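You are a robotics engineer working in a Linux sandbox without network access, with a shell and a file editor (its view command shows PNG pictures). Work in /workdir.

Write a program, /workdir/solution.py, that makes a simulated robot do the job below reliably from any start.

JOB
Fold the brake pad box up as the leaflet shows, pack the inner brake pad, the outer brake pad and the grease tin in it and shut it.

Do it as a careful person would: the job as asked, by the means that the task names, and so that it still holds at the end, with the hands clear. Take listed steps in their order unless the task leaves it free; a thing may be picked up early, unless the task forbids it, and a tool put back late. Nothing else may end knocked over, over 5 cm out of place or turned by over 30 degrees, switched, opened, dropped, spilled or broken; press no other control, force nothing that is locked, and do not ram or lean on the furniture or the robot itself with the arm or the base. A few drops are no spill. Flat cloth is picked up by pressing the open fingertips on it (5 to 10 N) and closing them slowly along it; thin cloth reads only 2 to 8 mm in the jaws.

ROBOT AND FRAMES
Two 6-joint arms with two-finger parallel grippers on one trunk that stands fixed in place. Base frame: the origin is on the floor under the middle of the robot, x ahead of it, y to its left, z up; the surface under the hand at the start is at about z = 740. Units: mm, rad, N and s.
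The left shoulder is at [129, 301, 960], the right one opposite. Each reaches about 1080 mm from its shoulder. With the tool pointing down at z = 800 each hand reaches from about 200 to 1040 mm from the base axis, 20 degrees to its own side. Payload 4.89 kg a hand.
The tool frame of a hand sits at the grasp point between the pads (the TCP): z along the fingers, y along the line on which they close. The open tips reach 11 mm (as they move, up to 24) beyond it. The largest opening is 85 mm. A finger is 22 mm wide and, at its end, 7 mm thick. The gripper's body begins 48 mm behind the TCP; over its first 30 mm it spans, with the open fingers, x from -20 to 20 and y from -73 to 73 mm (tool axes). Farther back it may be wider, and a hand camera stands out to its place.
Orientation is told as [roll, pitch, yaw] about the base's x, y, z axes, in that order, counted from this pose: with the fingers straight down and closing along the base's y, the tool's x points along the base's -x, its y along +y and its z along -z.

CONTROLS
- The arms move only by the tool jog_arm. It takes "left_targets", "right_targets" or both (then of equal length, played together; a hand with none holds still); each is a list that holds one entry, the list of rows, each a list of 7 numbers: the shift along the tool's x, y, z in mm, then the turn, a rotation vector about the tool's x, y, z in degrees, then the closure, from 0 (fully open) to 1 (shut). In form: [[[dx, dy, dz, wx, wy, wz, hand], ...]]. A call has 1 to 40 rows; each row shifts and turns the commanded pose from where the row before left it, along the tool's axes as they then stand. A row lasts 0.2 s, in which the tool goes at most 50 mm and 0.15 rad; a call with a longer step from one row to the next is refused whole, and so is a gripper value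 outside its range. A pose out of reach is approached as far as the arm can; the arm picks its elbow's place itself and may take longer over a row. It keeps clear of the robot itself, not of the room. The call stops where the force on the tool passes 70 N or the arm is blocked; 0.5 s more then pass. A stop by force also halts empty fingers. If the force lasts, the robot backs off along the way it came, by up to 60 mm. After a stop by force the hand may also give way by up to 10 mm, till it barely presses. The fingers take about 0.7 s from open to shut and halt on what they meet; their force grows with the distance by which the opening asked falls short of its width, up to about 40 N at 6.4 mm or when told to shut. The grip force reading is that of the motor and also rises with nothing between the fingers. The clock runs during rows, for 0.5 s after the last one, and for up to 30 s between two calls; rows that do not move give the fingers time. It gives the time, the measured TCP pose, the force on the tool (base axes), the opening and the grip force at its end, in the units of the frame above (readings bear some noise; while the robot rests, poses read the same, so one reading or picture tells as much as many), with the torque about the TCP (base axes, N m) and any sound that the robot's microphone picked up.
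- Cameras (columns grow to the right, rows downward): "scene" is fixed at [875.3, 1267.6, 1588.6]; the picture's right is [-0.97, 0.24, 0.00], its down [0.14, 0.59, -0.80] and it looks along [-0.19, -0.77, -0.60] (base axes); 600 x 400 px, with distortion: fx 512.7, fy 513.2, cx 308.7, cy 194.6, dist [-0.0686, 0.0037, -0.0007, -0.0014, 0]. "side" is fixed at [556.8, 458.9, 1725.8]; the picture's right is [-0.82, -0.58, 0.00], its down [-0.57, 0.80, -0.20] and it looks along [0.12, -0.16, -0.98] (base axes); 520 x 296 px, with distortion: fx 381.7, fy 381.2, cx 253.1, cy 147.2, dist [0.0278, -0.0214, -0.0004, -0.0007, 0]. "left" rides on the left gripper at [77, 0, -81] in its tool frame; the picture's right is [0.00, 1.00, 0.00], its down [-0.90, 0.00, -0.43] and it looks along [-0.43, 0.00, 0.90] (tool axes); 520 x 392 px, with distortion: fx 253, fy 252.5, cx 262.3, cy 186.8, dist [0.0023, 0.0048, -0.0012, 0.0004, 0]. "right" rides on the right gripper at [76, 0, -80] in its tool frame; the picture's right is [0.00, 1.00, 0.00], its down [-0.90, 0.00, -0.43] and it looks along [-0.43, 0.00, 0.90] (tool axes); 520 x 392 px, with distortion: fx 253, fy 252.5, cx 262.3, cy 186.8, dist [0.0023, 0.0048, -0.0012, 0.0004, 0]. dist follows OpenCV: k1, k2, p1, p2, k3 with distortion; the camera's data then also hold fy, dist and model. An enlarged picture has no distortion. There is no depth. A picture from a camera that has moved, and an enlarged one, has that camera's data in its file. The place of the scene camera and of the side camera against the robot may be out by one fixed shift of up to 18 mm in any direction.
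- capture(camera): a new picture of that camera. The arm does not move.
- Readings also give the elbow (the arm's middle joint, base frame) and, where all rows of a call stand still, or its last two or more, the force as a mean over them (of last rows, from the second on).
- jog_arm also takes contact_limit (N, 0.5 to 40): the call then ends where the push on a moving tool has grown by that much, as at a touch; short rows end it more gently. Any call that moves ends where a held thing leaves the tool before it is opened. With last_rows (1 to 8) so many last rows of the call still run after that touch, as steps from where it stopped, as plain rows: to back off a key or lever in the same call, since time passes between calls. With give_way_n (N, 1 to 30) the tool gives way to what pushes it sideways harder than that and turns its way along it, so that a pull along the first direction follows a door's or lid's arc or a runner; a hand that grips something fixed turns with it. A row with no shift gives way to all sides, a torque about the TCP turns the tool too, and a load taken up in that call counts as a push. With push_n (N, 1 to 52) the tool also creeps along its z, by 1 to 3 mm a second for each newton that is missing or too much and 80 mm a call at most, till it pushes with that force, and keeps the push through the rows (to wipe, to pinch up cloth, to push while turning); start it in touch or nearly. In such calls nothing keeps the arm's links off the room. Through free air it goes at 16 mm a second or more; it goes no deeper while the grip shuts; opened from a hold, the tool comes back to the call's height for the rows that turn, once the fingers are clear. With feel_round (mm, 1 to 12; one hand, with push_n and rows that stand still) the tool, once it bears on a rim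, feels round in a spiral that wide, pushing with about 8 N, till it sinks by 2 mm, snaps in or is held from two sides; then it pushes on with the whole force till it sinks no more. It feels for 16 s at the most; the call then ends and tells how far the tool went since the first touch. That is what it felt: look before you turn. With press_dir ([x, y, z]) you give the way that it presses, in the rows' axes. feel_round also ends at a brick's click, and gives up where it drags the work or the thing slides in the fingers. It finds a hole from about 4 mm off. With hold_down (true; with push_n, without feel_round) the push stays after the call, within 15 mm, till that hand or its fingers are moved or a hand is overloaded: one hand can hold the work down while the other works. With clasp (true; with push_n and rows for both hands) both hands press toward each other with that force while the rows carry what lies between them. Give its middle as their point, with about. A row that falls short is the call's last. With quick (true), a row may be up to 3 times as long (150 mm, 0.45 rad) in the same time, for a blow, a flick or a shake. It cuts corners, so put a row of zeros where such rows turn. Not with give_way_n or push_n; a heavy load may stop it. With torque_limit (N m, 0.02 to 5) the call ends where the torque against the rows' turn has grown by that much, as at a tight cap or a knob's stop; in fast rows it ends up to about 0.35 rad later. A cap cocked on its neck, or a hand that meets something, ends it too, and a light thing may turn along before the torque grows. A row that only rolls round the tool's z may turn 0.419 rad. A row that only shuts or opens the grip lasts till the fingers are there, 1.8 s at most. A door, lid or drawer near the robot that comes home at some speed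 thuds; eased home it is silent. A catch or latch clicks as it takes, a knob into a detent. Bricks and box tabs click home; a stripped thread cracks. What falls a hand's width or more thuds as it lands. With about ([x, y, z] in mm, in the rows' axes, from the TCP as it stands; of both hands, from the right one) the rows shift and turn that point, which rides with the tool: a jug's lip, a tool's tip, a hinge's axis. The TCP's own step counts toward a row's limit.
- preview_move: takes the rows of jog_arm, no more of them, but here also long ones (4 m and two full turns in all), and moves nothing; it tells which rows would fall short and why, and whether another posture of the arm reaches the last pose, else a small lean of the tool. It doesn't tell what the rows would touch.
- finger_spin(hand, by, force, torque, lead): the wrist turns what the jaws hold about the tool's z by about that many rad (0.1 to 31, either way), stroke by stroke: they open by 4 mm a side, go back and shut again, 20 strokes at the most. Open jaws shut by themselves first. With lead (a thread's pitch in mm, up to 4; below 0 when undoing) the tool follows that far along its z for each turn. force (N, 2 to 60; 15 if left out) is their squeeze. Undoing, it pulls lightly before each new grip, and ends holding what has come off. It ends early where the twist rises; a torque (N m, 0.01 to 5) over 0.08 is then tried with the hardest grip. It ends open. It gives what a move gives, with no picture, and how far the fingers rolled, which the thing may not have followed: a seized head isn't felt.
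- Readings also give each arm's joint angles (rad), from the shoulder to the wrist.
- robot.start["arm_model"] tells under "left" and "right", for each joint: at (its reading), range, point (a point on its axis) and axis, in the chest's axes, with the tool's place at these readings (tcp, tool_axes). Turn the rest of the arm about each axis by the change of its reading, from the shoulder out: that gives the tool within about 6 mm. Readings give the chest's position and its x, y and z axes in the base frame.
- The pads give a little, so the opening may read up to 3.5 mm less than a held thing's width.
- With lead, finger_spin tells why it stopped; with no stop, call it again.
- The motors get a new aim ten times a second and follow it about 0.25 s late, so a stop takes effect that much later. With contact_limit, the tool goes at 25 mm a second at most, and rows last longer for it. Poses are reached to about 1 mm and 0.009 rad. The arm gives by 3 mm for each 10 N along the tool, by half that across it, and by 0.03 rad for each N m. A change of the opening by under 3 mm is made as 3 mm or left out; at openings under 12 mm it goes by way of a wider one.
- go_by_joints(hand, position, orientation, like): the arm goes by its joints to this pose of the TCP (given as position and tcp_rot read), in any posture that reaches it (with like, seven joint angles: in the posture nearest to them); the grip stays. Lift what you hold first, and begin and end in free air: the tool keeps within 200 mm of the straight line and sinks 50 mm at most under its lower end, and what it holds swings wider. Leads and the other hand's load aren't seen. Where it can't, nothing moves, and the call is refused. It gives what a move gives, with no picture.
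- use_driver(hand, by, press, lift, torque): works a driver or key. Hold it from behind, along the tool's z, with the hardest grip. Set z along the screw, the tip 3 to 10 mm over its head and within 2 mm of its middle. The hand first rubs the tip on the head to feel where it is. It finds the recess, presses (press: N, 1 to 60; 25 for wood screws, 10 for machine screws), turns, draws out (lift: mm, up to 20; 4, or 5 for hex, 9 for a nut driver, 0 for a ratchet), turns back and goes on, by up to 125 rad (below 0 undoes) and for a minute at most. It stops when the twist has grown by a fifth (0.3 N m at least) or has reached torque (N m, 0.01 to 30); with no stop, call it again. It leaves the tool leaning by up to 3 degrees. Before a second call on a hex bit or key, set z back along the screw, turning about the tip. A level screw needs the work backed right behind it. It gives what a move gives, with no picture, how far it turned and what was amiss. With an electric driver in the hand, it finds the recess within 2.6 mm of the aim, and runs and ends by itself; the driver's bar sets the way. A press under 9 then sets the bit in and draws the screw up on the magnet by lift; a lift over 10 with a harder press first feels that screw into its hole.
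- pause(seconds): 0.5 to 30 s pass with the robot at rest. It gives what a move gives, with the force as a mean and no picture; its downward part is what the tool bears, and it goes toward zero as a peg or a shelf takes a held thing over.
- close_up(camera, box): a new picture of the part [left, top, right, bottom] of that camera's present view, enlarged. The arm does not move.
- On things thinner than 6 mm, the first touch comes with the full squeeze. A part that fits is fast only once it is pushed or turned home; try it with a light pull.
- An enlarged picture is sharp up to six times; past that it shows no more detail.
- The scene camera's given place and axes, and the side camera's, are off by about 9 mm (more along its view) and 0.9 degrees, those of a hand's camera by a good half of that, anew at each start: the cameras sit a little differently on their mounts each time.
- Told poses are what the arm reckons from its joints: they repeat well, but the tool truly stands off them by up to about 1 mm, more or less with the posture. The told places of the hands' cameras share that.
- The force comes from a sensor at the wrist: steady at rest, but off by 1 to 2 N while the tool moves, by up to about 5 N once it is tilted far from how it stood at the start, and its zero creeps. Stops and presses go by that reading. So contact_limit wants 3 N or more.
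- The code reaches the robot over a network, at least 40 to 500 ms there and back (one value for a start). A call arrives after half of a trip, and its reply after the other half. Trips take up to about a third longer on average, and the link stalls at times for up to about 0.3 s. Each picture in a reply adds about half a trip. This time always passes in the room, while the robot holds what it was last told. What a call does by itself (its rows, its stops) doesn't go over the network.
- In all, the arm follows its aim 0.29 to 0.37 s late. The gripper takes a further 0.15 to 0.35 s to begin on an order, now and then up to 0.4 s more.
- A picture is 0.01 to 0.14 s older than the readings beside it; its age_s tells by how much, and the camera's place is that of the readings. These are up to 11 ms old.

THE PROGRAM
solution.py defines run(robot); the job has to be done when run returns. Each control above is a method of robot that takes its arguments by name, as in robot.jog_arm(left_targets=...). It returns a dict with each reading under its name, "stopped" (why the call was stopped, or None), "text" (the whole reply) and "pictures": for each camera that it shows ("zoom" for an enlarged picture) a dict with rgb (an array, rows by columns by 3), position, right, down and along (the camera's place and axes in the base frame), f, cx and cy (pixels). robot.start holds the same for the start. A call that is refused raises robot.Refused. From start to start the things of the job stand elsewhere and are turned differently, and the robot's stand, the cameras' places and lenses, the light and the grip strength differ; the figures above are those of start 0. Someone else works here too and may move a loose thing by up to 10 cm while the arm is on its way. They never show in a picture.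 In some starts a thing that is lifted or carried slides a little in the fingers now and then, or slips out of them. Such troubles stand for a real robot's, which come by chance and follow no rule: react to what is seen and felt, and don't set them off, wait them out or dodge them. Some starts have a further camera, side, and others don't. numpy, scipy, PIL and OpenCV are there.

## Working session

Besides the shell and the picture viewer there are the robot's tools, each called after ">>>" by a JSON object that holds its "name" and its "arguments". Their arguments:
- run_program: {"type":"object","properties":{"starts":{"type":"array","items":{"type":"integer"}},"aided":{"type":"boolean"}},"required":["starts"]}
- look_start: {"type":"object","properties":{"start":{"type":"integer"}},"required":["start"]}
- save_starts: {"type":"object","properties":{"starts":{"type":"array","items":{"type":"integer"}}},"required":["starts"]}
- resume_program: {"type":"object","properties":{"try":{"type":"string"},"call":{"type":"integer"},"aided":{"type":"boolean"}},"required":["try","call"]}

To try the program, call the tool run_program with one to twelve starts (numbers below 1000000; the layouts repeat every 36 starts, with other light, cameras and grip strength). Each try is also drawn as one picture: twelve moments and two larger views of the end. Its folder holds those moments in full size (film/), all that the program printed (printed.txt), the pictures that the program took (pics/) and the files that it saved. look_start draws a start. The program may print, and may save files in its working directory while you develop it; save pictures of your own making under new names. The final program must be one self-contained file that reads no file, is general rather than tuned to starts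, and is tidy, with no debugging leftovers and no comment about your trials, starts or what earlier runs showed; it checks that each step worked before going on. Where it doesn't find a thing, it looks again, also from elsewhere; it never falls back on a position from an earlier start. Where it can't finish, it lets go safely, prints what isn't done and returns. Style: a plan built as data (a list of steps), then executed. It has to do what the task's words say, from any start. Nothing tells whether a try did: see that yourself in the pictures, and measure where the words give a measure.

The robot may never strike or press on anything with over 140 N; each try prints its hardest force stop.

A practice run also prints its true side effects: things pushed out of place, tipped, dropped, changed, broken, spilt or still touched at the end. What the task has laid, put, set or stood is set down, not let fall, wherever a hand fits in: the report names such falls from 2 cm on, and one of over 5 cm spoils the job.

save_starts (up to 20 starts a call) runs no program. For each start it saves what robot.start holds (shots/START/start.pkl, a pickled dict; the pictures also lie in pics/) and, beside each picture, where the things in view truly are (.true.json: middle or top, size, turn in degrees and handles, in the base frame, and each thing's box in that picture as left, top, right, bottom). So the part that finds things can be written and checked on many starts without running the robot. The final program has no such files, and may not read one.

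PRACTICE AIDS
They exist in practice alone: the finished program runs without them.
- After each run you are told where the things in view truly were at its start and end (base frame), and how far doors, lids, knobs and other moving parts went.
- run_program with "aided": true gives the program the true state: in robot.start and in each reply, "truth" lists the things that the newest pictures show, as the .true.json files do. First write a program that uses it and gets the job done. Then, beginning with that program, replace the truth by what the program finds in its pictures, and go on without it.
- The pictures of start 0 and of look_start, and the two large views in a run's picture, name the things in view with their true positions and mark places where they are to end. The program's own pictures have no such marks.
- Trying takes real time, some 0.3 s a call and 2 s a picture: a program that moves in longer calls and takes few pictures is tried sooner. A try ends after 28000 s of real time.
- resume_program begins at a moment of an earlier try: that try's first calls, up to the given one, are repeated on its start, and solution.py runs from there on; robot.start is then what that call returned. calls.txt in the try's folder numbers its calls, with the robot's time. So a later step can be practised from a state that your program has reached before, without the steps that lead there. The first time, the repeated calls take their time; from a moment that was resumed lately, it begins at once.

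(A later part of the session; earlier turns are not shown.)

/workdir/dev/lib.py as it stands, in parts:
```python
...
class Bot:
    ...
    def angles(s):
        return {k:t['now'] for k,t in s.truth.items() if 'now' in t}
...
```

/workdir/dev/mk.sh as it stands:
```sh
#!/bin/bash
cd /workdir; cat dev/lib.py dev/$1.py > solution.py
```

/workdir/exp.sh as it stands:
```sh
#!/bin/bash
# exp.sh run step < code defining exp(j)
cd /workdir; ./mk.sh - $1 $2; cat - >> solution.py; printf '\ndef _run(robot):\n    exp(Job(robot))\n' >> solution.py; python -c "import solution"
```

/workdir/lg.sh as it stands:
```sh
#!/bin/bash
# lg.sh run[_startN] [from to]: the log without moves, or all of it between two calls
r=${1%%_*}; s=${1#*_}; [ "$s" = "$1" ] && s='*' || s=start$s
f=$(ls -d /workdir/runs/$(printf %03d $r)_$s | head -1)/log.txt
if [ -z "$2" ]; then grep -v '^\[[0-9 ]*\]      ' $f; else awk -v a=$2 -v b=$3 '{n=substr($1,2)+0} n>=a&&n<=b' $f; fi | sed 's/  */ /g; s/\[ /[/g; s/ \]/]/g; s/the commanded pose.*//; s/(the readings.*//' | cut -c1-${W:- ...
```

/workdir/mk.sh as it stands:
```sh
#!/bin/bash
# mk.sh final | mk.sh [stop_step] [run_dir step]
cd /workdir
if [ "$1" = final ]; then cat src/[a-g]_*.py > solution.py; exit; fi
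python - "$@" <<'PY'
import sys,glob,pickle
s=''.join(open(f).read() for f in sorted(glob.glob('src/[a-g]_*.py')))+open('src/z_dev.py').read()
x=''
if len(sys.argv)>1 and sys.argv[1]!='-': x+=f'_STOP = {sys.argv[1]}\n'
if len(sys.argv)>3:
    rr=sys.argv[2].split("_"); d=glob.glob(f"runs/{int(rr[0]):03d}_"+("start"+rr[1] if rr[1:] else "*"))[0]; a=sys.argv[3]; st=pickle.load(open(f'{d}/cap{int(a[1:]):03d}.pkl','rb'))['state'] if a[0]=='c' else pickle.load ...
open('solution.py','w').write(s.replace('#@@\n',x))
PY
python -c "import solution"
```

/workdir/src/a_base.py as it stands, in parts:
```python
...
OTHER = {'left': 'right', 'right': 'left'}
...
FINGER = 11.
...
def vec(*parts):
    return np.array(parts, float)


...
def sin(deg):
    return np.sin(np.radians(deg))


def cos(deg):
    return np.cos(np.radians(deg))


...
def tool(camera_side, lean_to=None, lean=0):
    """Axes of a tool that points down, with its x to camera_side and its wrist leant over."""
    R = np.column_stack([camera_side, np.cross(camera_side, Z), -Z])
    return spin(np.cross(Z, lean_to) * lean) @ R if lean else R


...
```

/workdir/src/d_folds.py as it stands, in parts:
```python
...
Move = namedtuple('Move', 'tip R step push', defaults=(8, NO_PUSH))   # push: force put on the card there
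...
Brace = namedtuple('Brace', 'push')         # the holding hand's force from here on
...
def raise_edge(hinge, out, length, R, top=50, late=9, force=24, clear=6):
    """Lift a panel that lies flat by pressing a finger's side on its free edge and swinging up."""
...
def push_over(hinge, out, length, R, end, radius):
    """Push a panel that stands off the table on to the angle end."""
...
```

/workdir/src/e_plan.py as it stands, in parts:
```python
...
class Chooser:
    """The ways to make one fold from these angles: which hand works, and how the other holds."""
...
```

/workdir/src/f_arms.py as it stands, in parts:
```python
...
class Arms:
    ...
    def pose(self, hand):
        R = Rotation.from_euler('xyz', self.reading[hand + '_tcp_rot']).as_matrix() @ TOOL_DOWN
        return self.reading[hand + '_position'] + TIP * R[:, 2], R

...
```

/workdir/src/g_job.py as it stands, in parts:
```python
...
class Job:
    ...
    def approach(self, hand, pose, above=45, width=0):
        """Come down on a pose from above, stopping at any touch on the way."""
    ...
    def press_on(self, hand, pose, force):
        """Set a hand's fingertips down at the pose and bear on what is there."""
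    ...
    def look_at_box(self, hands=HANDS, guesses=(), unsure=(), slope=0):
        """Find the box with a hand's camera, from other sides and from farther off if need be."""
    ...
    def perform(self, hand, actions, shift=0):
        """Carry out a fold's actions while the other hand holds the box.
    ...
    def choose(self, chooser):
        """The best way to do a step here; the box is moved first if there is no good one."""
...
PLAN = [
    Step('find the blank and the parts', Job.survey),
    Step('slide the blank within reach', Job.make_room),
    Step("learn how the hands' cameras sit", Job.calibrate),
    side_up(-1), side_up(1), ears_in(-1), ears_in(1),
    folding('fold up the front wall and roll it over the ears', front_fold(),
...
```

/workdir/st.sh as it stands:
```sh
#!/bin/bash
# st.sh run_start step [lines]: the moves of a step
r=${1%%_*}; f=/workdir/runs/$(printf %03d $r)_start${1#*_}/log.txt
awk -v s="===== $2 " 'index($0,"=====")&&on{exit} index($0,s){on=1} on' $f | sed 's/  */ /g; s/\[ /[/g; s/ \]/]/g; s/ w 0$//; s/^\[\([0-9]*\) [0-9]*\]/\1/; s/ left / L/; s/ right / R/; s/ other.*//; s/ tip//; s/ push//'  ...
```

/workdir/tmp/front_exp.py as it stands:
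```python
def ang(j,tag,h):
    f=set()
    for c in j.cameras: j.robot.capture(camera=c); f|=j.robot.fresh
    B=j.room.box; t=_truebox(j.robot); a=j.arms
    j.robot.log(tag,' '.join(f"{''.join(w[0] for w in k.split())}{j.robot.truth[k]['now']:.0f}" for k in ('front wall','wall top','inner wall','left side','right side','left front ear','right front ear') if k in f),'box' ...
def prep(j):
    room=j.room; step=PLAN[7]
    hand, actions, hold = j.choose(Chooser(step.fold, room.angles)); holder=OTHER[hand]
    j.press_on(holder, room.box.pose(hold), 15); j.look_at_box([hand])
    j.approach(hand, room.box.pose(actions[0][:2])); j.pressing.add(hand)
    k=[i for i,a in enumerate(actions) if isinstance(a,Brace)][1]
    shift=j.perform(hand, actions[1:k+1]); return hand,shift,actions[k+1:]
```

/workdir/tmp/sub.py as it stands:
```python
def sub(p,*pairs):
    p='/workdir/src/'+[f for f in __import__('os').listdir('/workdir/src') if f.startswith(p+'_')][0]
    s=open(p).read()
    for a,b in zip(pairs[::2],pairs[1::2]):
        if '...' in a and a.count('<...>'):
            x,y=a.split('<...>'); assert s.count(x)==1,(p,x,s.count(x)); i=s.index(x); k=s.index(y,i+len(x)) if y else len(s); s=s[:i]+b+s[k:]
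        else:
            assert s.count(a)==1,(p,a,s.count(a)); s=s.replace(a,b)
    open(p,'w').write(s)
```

>>> {"name": "resume_program", "arguments": {"try": "062_start2", "call": 221, "aided": true}}

```text
start 2: the program ran to its end; ended at 738 s after 96 calls; force stops 0; side effects: pad box is still touched; picture: runs/067_start2/film.png
truly, at the start (base frame, mm): brake pad box middle [721.0, 379.0, 741.0], turned 106.0 degrees; inner brake pad middle [1062.0, 389.0, 749.0], turned -43.0 degrees; brake pad box inside top [720.0, 378.0, 743.0], turned 106.0 degrees; outer brake pad middle [833.0, 136.0, 749.0], turned 174.0 degrees; grease tin middle [697.0, 88.0, 749.0], turned -129.0 degrees; brake pad box right lid wing middle [511.0, 425.0, 741.0], turned to 0.0 degrees (shut 90.0, open 0.0); brake pad box right back ear middle [598.0, 461.0, 741.0], turned to 0.0 degrees (shut 90.0, open 0.0); brake pad box lid middle [542.0, 327.0, 741.0], turned to -0.0 degrees (shut 90.0, open 0.0); brake pad box back wall middle [629.0, 352.0, 741.0], turned to -0.0 degrees (shut 90.0, open 0.0); brake pad box right side middle [690.0, 488.0, 741.0], turned to 0.0 degrees (shut 90.0, open 0.0); brake pad box lid flap middle [460.0, 303.0, 741.0], turned to 0.0 degrees (shut 90.0, open 0.0); brake pad box left lid wing middle [569.0, 227.0, 741.0], turned to 0.0 degrees (shut 90.0, open 0.0); brake pad box left back ear middle [662.0, 244.0, 741.0], turned to 0.0 degrees (shut 90.0, open 0.0); brake pad box right front ear middle [784.0, 515.0, 741.0], turned to -0.0 degrees (shut 90.0, open 0.0); brake pad box left side middle [753.0, 270.0, 741.0], turned to 0.0 degrees (shut 90.0, open 0.0); brake pad box front wall middle [813.0, 406.0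, 741.0], turned to -0.0 degrees (shut 90.0, open 0.0)
truly, at the end (base frame, mm): brake pad box middle [660.0, 155.0, 741.0], turned 102.0 degrees; inner brake pad middle [1062.0, 389.0, 749.0], turned -43.0 degrees; brake pad box inside top [658.0, 154.0, 743.0], turned 102.0 degrees; outer brake pad middle [684.0, -87.0, 749.0], turned 173.0 degrees; grease tin middle [683.0, -180.0, 749.0], turned -129.0 degrees; brake pad box left back ear middle [605.0, 74.0, 762.0], turned to 88.5 degrees (shut 90.0, open 0.0); brake pad box wall top middle [730.0, 170.0, 785.0], turned to 89.4 degrees (shut 90.0, open 0.0); brake pad box inner wall middle [726.0, 169.0, 763.0], turned to 89.6 degrees (shut 90.0, open 0.0); brake pad box front wall middle [733.0, 171.0, 763.0], turned to 89.3 degrees (shut 90.0, open 0.0); brake pad box left side middle [679.0, 66.0, 763.0], turned to 90.8 degrees (shut 90.0, open 0.0); brake pad box back wall middle [567.0, 135.0, 741.0], turned to 0.4 degrees (shut 90.0, open 0.0); brake pad box right back ear middle [576.0, 205.0, 763.0], turned to 86.8 degrees (shut 90.0, open 0.0); brake pad box right side middle [641.0, 244.0, 763.0], turned to 90.6 degrees (shut 90.0, open 0.0); brake pad box lid middle [478.0, 115.0, 742.0], turned to -0.3 degrees (shut 90.0, open 0.0); brake pad box left lid wing middle [497.0, 14.0, 742.0], turned to 0.1 degrees (shut 90.0, open 0.0); brake pad box right lid wing middle [454.0, 216.0, 742.0], turned to 0.0 degrees (shut 90.0, open 0.0)
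truly, parts that move: brake pad box right lid wing turns from 90 (shut) to 0 (open) degrees: 0 at the start, 0 to 0 on the way, 0 at the end; brake pad box right back ear turns from 90 (shut) to 0 (open) degrees: 0 at the start, 0 to 86.9 on the way, 86.8 at the end; brake pad box lid turns from 90 (shut) to 0 (open) degrees: -0 at the start, -0.3 to -0 on the way, -0.3 at the end; brake pad box back wall turns from 90 (shut) to 0 (open) degrees: -0 at the start, -0 to 0.4 on the way, 0.4 at the end; brake pad box right side turns from 90 (shut) to 0 (open) degrees: 0 at the start, 0 to 90.8 on the way, 90.6 at the end; brake pad box lid flap turns from 90 (shut) to 0 (open) degrees: 0 at the start, 0 to 0 on the way, -0 at the end; brake pad box left lid wing turns from 90 (shut) to 0 (open) degrees: 0 at the start, 0 to 0.1 on the way, 0.1 at the end; brake pad box left back ear turns from 90 (shut) to 0 (open) degrees: 0 at the start, 0 to 88.6 on the way, 88.5 at the end
```

```bash
cd /workdir; ./lg.sh 67_2 | head -17; ./mk.sh - 62_1 16
```

```text
[228 638] see share 0.99 moved 8.5 box [660.3 153.2] 102.5 err [-1.1 -1.1] -0.5 | fw=41/41 wt=54/54 iw=38/38 ls=92/90 lfe=90/88 lbe=93/89 rs=93/91 rfe=87/87 rbe=87/87
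[238 659] up fw88 wt54 iw38 ls90 rs91 lfe90 rfe90 box 1.1 tip [-87. 38.9] F [2.4 1.3] hold [-0.2 -30.]
[243 662] -95,33 fw88 wt54 iw38 ls90 rs91 lfe90 rfe90 box 1.1 tip [-86.1 38.1] F [-0.4 -0.6] hold [-1. -30.5]
[248 666] -92,39 fw86 wt54 iw38 ls90 rs91 lfe89 rfe89 box 1.1 tip [-82.6 44.3] F [-0.7 -0.8] hold [-0.5 -30.2]
[253 669] -84,42.5 fw87 wt54 iw38 ls90 rs91 lfe89 rfe89 box 1.1 tip [-75. 47.7] F [0.1 -1.3] hold [-0.6 -30.3]
[258 672] -76,45 fw89 wt55 iw38 ls90 rs91 lfe90 rfe90 box 0.8 tip [-66.9 50.6] F [0.2 -1.4] hold [-0.3 -29.8]
[263 675] -67,44.5 fw91 wt65 iw38 ls90 rs91 lfe91 rfe91 box 0.8 tip [-60.7 51.8] F [5.2 -5.9] hold [-0.8 -30.3]
[268 679] -61,42 fw78 wt76 iw44 ls91 rs90 lfe91 rfe89 box 0.8 tip [-51.1 47.3] F [-1. -3.9] hold [-0.6 -30.1]
[273 682] -56,38 fw79 wt73 iw50 ls91 rs90 lfe90 rfe89 box 0.8 tip [-45.2 43.3] F [-0.6 -6.3] hold [-0.3 -29.6]
[278 685] -51,32 fw81 wt68 iw61 ls91 rs90 lfe89 rfe89 box 0.8 tip [-39.9 37.] F [-0.7 -8.9] hold [-0.2 -29.8]
[283 689] -46,24 fw85 wt76 iw62 ls91 rs91 lfe89 rfe89 box 0.8 tip [-34.1 24.1] F [-2.1 -1.5] hold [0.2 -30.]
[288 692] -43,15 fw87 wt82 iw62 ls91 rs91 rfe89 box 0.8 tip [-31.7 15.7] F [-1.3 -2.7] hold [-0.2 -30.2]
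[293 696] -43,4.5 fw87 wt84 iw62 ls91 rs91 box 0.8 tip [-31.7 4.6] F [-2.5 -0.4] hold [-0.5 -30.2]
[306 720] SOUND heard: click, click
[317 736] end fw89 wt89 iw90 ls91 rs91 box -0.1 tip [-70.3 61.3] F [-0.4 0.5] hold [1.3 -30.7]
[317 736] END cpu 2
runs/062_start1 call 455
```

```bash
cd /workdir/tmp; python - <<'E'
from sub import sub
sub('d',"def front_fold():<...>        stroke =",
'''def front_fold():
    """Roll the wall top and the inner wall over the ears and seat the tabs in their slots."""
    def roll(R):
        return [Move(vec(0, -183, 30), R), Move(vec(0, -182, 1), R)] + [Move(vec(0, y, z), R, 3) for y, z in (
            (-173, 1), (-167, 8), (-161, 14), (-151, 24), (-136, 38), (-121, 50), (-106, 59), (-89, 63), (-73, 62),
            (-61, 57), (-52, 50), (-33, 38), (-32, 30), (-32, 4.5))]

    def roll_again(R):
        """Creases that have been folded once are soft: a leant finger's corner draws the wall along."""
        return [Move(vec(0, -150, 30), R), Brace(-30 * Z)] + push_over(-74 * Y, -Y, 47, R, 90, 38)[1:] + [
            Move(vec(0, y + FINGER * cos(lean), z + FINGER * sin(lean)), tool(R[:, 0], -Y, lean), 3)
            for y, z, lean in ((-95, 33, 28), (-92, 39, 28), (-84, 42.5, 28), (-76, 45, 28), (-67, 44.5, 28), (-61, 42, 24),
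                               (-56, 38, 16), (-51, 32, 8), (-46, 24, 0), (-43, 15, 0), (-43, 4.5, 0))]

    def actions(R, angles):
        bent = angles['front wall'] + angles['wall top'] + angles['inner wall']
        done = raise_edge(-117 * Y, -Y, 47, R, top=56, late=6, force=17) if bent < 12 else []
        done += roll(R) if bent < 75 else roll_again(R)
''')
E
cd ..; (cat tmp/front_exp.py; cat <<'E'
def exp(j):
    room=j.room; step=PLAN[7]
    h, actions, hold = j.choose(Chooser(step.fold, room.angles)); holder=OTHER[h]; R=actions[0].R
    j.press_on(holder, room.box.pose(hold), 15); j.look_at_box([h])
    j.approach(h, room.box.pose(actions[0][:2])); j.pressing.add(h)
    s=j.perform(h,actions[1:3]); ang(j,'lift',h)
    s=j.perform(h,actions[3:11],s); ang(j,'a',h)
    k=[i for i,a in enumerate(actions) if isinstance(a,Brace)][1]
    for a in actions[11:k]:
        j.perform(h,[a],s); ang(j,'',h)
    j.perform(h,actions[k:],s); ang(j,'end',h)
E
) | ./exp.sh 62_3 7
```

```text
runs/062_start3 call 157
```

>>> {"name": "resume_program", "arguments": {"try": "062_start3", "call": 157, "aided": true}}

```text
start 3: the program ran to its end; ended at 548 s after 92 calls; force stops 0; side effects: pad box is still touched; picture: runs/068_start3/film.png
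truly, at the start (base frame, mm): brake pad box middle [717.0, 27.0, 741.0], turned -20.0 degrees; inner brake pad middle [1055.0, 321.0, 749.0], turned 82.0 degrees; brake pad box inside top [718.0, 29.0, 743.0], turned -20.0 degrees; outer brake pad middle [957.0, 83.0, 749.0], turned -155.0 degrees; grease tin middle [804.0, -213.0, 749.0], turned 82.0 degrees; brake pad box left lid wing middle [685.0, 240.0, 741.0], turned to 0.0 degrees (shut 90.0, open 0.0); brake pad box left back ear middle [644.0, 156.0, 741.0], turned to 0.0 degrees (shut 90.0, open 0.0); brake pad box lid middle [781.0, 202.0, 741.0], turned to 0.0 degrees (shut 90.0, open 0.0); brake pad box lid flap middle [811.0, 283.0, 741.0], turned to 0.0 degrees (shut 90.0, open 0.0); brake pad box back wall middle [750.0, 117.0, 741.0], turned to -0.0 degrees (shut 90.0, open 0.0); brake pad box inner wall middle [667.0, -109.0, 741.0], turned to 0.0 degrees (shut 90.0, open 0.0); brake pad box left side middle [611.0, 66.0, 741.0], turned to 0.0 degrees (shut 90.0, open 0.0); brake pad box wall top middle [675.0, -86.0, 741.0], turned to -0.0 degrees (shut 90.0, open 0.0); brake pad box right front ear middle [789.0, -104.0, 741.0], turned to -0.0 degrees (shut 90.0, open 0.0); brake pad box front wall middle [684.0, -63.0, 741.0], turned to -0.0 degrees (shut 90.0, open 0.0); brake pad box right lid wing middle [879.0, 169.0, 741.0], turned to 0.0 degrees (shut 90.0, open 0.0)
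truly, at the end (base frame, mm): brake pad box middle [697.0, -4.0, 741.0], turned -22.0 degrees; inner brake pad middle [1055.0, 321.0, 749.0], turned 82.0 degrees; brake pad box inside top [698.0, -2.0, 743.0], turned -22.0 degrees; outer brake pad middle [957.0, 83.0, 749.0], turned -155.0 degrees; grease tin middle [804.0, -213.0, 749.0], turned 82.0 degrees; brake pad box wall top middle [670.0, -70.0, 785.0], turned to 90.1 degrees (shut 90.0, open 0.0); brake pad box back wall middle [733.0, 85.0, 741.0], turned to 0.3 degrees (shut 90.0, open 0.0); brake pad box inner wall middle [672.0, -66.0, 763.0], turned to 88.9 degrees (shut 90.0, open 0.0); brake pad box front wall middle [669.0, -73.0, 763.0], turned to 89.3 degrees (shut 90.0, open 0.0); brake pad box right back ear middle [786.0, 38.0, 762.0], turned to 85.3 degrees (shut 90.0, open 0.0); brake pad box left back ear middle [662.0, 88.0, 762.0], turned to 86.6 degrees (shut 90.0, open 0.0); brake pad box left front ear middle [611.0, -46.0, 763.0], turned to 89.6 degrees (shut 90.0, open 0.0); brake pad box right side middle [781.0, -38.0, 763.0], turned to 91.3 degrees (shut 90.0, open 0.0); brake pad box left side middle [613.0, 30.0, 763.0], turned to 91.0 degrees (shut 90.0, open 0.0); brake pad box lid middle [767.0, 169.0, 742.0], turned to -0.2 degrees (shut 90.0, open 0.0); brake pad box right lid wing middle [864.0, 133.0, 742.0], turned to 0.0 degrees (shut 90.0, open 0.0)
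truly, parts that move: brake pad box left lid wing turns from 90 (shut) to 0 (open) degrees: 0 at the start, 0 to 0 on the way, 0 at the end; brake pad box left back ear turns from 90 (shut) to 0 (open) degrees: 0 at the start, -78.9 to 156.3 on the way, 86.6 at the end; brake pad box lid turns from 90 (shut) to 0 (open) degrees: 0 at the start, -0.2 to 0 on the way, -0.2 at the end; brake pad box lid flap turns from 90 (shut) to 0 (open) degrees: 0 at the start, 0 to 0 on the way, -0 at the end; brake pad box back wall turns from 90 (shut) to 0 (open) degrees: -0 at the start, -0 to 0.3 on the way, 0.3 at the end; brake pad box inner wall turns from 90 (shut) to 0 (open) degrees: 0 at the start, 0 to 99.5 on the way, 88.9 at the end; brake pad box left side turns from 90 (shut) to 0 (open) degrees: 0 at the start, 0 to 161.1 on the way, 91 at the end; brake pad box wall top turns from 90 (shut) to 0 (open) degrees: -0 at the start, -0 to 98.9 on the way, 90.1 at the end
```

```bash
cd /workdir; ./lg.sh 68_3 | head -17;  ./lg.sh 68_3 0 999 | tail -24 | cut -c1-100; ./mk.sh - 62_1 16
```

```text
[165 452] see share 0.96 moved 2.1 box [695.8 -1.9] 337.8 err [-1.9 1.5] -0.2 | ls=96/92 lfe=89/86 lbe=90/87 rs=95/92 rfe=90/87 rbe=88/85
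[181 479] lift fw-0 wt14 iw2 ls92 rs92 lfe86 rfe87 box -0.6 tip [-185. 33.6] F [-0.7 0.4] hold [-5.8 -43.8]
[186 487] a fw30 wt52 iw12 ls91 rs92 lfe87 rfe87 box -0.6 tip [-124.2 50.4] F [3.9 0.2] hold [-5.7 -43.6]
[191 490] fw46 wt52 iw10 ls91 rs91 lfe88 rfe88 box -0.6 tip [-108.6 59.6] F [3.2 -0.9] hold [-5.7 -43.7]
[196 493] fw63 wt50 iw10 ls91 rs91 lfe88 rfe89 box -0.6 tip [-91.8 64.3] F [2.3 -2.1] hold [-5.7 -43.4]
[201 496] fw78 wt51 iw10 ls91 rs91 lfe89 rfe89 box -1.5 tip [-75.7 63.7] F [1.4 -2.8] hold [-5.6 -43.3]
[206 499] fw90 wt52 iw10 ls91 rs91 lfe90 rfe90 box -1.5 tip [-62.5 58.8] F [0.9 -3.9] hold [-5.3 -43.6]
[211 501] fw91 wt70 iw11 ls91 rs91 lfe90 rfe90 box -1.5 tip [-54.5 51.1] F [2.7 -3.6] hold [-5.6 -43.2]
[216 504] fw91 wt92 iw10 ls91 rs91 lfe90 box -1.5 tip [-35. 40.] F [1.4 -4.1] hold [-5.4 -43.4]
[221 507] fw91 wt99 iw16 ls91 rs91 lfe90 box -1.5 tip [-33.7 32.8] F [0.1 -7.9] hold [-5.3 -43.]
[226 510] fw90 wt98 iw47 ls91 rs91 lfe90 box -1.5 tip [-33. 4.9] F [-3.3 -2.1] hold [-5.2 -43.4]
[236 528] SOUND heard: click, click
[249 547] end fw89 wt90 iw89 ls91 rs91 lfe90 box -1.5 tip [-70.8 60.3] F [-0.4 0.1] hold [-0.7 -31.2]
[249 547] END cpu 2
[217 507] right 3 tip [-0.1 -33.7 32.8] aim [-0. -33.1 30.] push [0.4 0.1 -7.9] other [-0.5 -5.3 -43
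[221 507] fw91 wt99 iw16 ls91 rs91 lfe90 box -1.5 tip [-33.7 32.8] F [0.1 -7.9] hold [-5.3 -43.]
[222 510] right 9 tip [-0.8 -33. 4.9] aim [-0. -33.1 4.5] push [-0.5 -3.3 -2.1] other [-0.4 -5.2 -43
[226 510] fw90 wt98 iw47 ls91 rs91 lfe90 box -1.5 tip [-33. 4.9] F [-3.3 -2.1] hold [-5.2 -43.4]
[227 512] left 2 tip [4.6 27.9 6.] aim [0.1 31.6 -17.8] push [-0.9 11. -48.1] other [-0.5 -4. -1.8] 
[228 514] right 2 tip [-1.2 -34.4 4.6] aim [0.3 -35.3 5.9] push [0.3 -6.5 1.7] other [-0.8 10.9 -48.
[229 515] right 2 tip [-1. -36.8 3.5] aim [0.2 -37.9 5.4] push [0.9 -7.8 3.5] other [-0.4 11. -48.4]
[230 516] right 3 tip [-1. -38.8 2.4] aim [-0.1 -40.7 4.1] push [0.5 -7.5 4.1] other [-0.3 10.9 -48.
[231 517] right 3 tip [-1.1 -40.7 2.6] aim [-0.5 -43.6 2.4] push [-1.3 -10.8 2.6] other [-0.3 11.1 -
[232 519] right 2 tip [-1.2 -40.9 2.6] aim [-0.7 -46.2 1.9] push [-0.7 -18.1 2.3] other [-0.3 11.4 -
[233 520] right 2 tip [-1.3 -44.3 3.4] aim [-0.6 -48.7 2.1] push [-0.3 -14.1 0.5] other [-0.8 11.4 -
[234 521] right 2 tip [-1.4 -46.4 3.5] aim [-0.4 -51. 3.] push [-0.9 -15.4 1.8] other [-0.2 11.4 -48
[235 522] right 2 tip [-1.5 -48.5 3.7] aim [-0.3 -53.4 3.3] push [-1.1 -15.7 1.4] other [-0.2 11.3 -
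[236 528] SOUND heard: click, click
[236 528] right 27 tip [-0.6 -56.3 8.3] aim [-1.1 -67.4 -1.7] push [-1.1 -30.7 -15.3] other [-0.8 12
[238 533] right 8 tip [0.1 -49. 8.1] aim [-0. -49.1 9.] push [-0.7 0.1 0.5] other [-0.2 11.5 -48.4] 
[239 534] left 3 tip [4.4 27.8 6.3] aim [2.8 26.4 -8.1] push [4.6 -0.5 -30.1] other [-0.3 -0. 0.4] w
[240 535] left 1 tip [4.4 27.7 6.4] aim [1.2 26.4 -8.9] push [-2. -1.2 -29.3] other [-0.1 -0.3 0.3] 
[241 536] left 1 tip [4.5 27.8 6.2] aim [1.9 27.1 -8.9] push [1.7 -0.9 -31.3] other [-0.5 -0.1 0.4] 
[242 541] right 20 tip [-1.6 -71.5 45.1] aim [-3.2 -74.1 33.6] push [0.2 -0.4 -24.7] other [0.4 -0.9
[243 542] right 1 tip [-1.5 -71.5 45.1] aim [-3.2 -74.1 35.1] push [-0.6 0.2 -22.6] other [0.5 -1.1 
[245 547] right 7 tip [-0.4 -70.8 60.3] aim [-0. -71.1 62.] push [0.2 -0.4 0.1] other [1.2 -0.7 -31.
[249 547] end fw89 wt90 iw89 ls91 rs91 lfe90 box -1.5 tip [-70.8 60.3] F [-0.4 0.1] hold [-0.7 -31.2
[249 547] END cpu 2
runs/062_start1 call 455
```

>>> {"name": "resume_program", "arguments": {"try": "062_start1", "call": 455, "aided": true}}

```text
start 1: the program ran to its end; ended at 1151 s after 23 calls; force stops 0; side effects: none; picture: runs/069_start1/film.png
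truly, at the start (base frame, mm): brake pad box middle [713.0, 437.0, 741.0], turned 129.0 degrees; inner brake pad middle [930.0, 314.0, 749.0], turned -122.0 degrees; brake pad box inside top [712.0, 436.0, 743.0], turned 129.0 degrees; outer brake pad middle [779.0, 231.0, 749.0], turned 35.0 degrees; grease tin middle [715.0, 106.0, 749.0], turned 31.0 degrees; brake pad box right lid wing middle [501.0, 399.0, 741.0], turned to 0.0 degrees (shut 90.0, open 0.0); brake pad box right back ear middle [568.0, 465.0, 741.0], turned to 0.0 degrees (shut 90.0, open 0.0); brake pad box lid middle [568.0, 320.0, 741.0], turned to 0.0 degrees (shut 90.0, open 0.0); brake pad box back wall middle [639.0, 377.0, 741.0], turned to -0.0 degrees (shut 90.0, open 0.0); brake pad box lid flap middle [501.0, 266.0, 741.0], turned to 0.0 degrees (shut 90.0, open 0.0); brake pad box right side middle [643.0, 525.0, 741.0], turned to 0.0 degrees (shut 90.0, open 0.0); brake pad box left lid wing middle [630.0, 238.0, 741.0], turned to 0.0 degrees (shut 90.0, open 0.0); brake pad box left back ear middle [710.0, 289.0, 741.0], turned to 0.0 degrees (shut 90.0, open 0.0); brake pad box right front ear middle [719.0, 586.0, 741.0], turned to -0.0 degrees (shut 90.0, open 0.0); brake pad box left side middle [784.0, 348.0, 741.0], turned to 0.0 degrees (shut 90.0, open 0.0); brake pad box front wall middle [788.0, 497.0, 741.0], turned to -0.0 degrees (shut 90.0, open 0.0)
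truly, at the end (base frame, mm): brake pad box middle [607.0, 202.0, 741.0], turned 125.0 degrees; inner brake pad middle [634.0, 161.0, 752.0], turned -145.0 degrees; brake pad box inside top [606.0, 201.0, 743.0], turned 125.0 degrees; outer brake pad middle [578.0, 241.0, 752.0], turned 35.0 degrees; grease tin middle [605.0, 199.0, 752.0], turned 35.0 degrees; brake pad box right lid wing middle [554.0, 271.0, 768.0], turned to 91.1 degrees (shut 90.0, open 0.0); brake pad box right side middle [555.0, 277.0, 763.0], turned to 90.1 degrees (shut 90.0, open 0.0); brake pad box right back ear middle [511.0, 217.0, 763.0], turned to 89.3 degrees (shut 90.0, open 0.0); brake pad box right front ear middle [629.0, 296.0, 763.0], turned to 89.5 degrees (shut 90.0, open 0.0)
truly, parts that move: brake pad box right lid wing turns from 90 (shut) to 0 (open) degrees: 0 at the start, 0 to 172 on the way, 91.1 at the end; brake pad box right back ear turns from 90 (shut) to 0 (open) degrees: 0 at the start, -78.9 to 156 on the way, 89.3 at the end; brake pad box lid turns from 90 (shut) to 0 (open) degrees: 0 at the start, -0.2 to 93.4 on the way, 93.4 at the end; brake pad box back wall turns from 90 (shut) to 0 (open) degrees: -0 at the start, -0.3 to 90.6 on the way, 87.1 at the end; brake pad box lid flap turns from 90 (shut) to 0 (open) degrees: 0 at the start, 0 to 111.4 on the way, 86 at the end; brake pad box right side turns from 90 (shut) to 0 (open) degrees: 0 at the start, 0 to 161 on the way, 90.1 at the end; brake pad box left lid wing turns from 90 (shut) to 0 (open) degrees: 0 at the start, 0 to 172 on the way, 92.6 at the end; brake pad box left back ear turns from 90 (shut) to 0 (open) degrees: 0 at the start, -78.9 to 158.5 on the way, 89.4 at the end
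The box is folded, packed and shut.
```

```bash
cd /workdir; W=200 ./st.sh 69_1 16 30; ./mk.sh
```

```text
455 ===== 16 shut the lid and tuck in its flap
458 see share 0.94 moved 0.4 box [606.3 200.3] 124.7 err [-1. 1.5] -0.3 | fw=90/89 wt=90/89 iw=90/90 bw=28/32 lid=25/18 flap=61/58 ls=93/91 lfe=88/90 lbe=87/88 lw=96/93 rs=95/90? rfe=89/90? rbe=90 rw=
461 L6 [-0.1 -129.7 60.8] aim [-0. -128.9 60.3] [0.1 0.3 0.]
464 R3 [-0.6 254.6 71.8] aim [-0. 255. 72.] [-0.4 0.4 -0.5]
465 see share 0.98 moved 1.7 box [607. 201.8] 124.6 err [-0.2 0.1] -0.4 | fw=90/89 wt=90/89 iw=90/90 bw=28/32? lid=25/18 flap=61/58 ls=93/91 lfe=88/90 lbe=87/88? lw=96/93 rs=95/90 rfe=89/90 rbe=90/86?
466 L9 [0.4 -87.5 21.3] aim [-0. -86.9 21.2] [-0.1 -0.1 -0.9]
468 R69 [-1.3 21. 71.6] aim [0. 21.1 70.9] [-0.4 -1.4 -1.9]
469 L13 [-0.4 -101.2 80.5] aim [-0. -100.9 80.3] [0.4 0.3 0.1]
470 R19 [-1. 13.3 54.8] aim [0. 13.4 53.9] [0.3 -1.4 -3.1]
470 L19 [-0.2 -101.7 50.7] aim [-0. -100.9 50.3] [0. -0.5 -0.1]
471 L6 [0. -141.5 68.6] aim [0. -140.9 68.3] [0.3 -0.1 0.4]
472 R3 [-1.6 9.8 47.2] aim [-0. 9.8 45.4] [-0.9 -1.2 -3.6]
477 see share 0.99 moved 1.0 box [607. 200.9] 124.7 err [-1. 0.6] -0.3 | fw=90/89? wt=90/89 iw=90/90 bw=93/87 lid=86/93 flap=85/86 ls=93/91? lfe=88/90? lbe=87/89 lw=96/93 rs=95/90 rfe=89/90 rbe=90/89 
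478 END cpu 2
```

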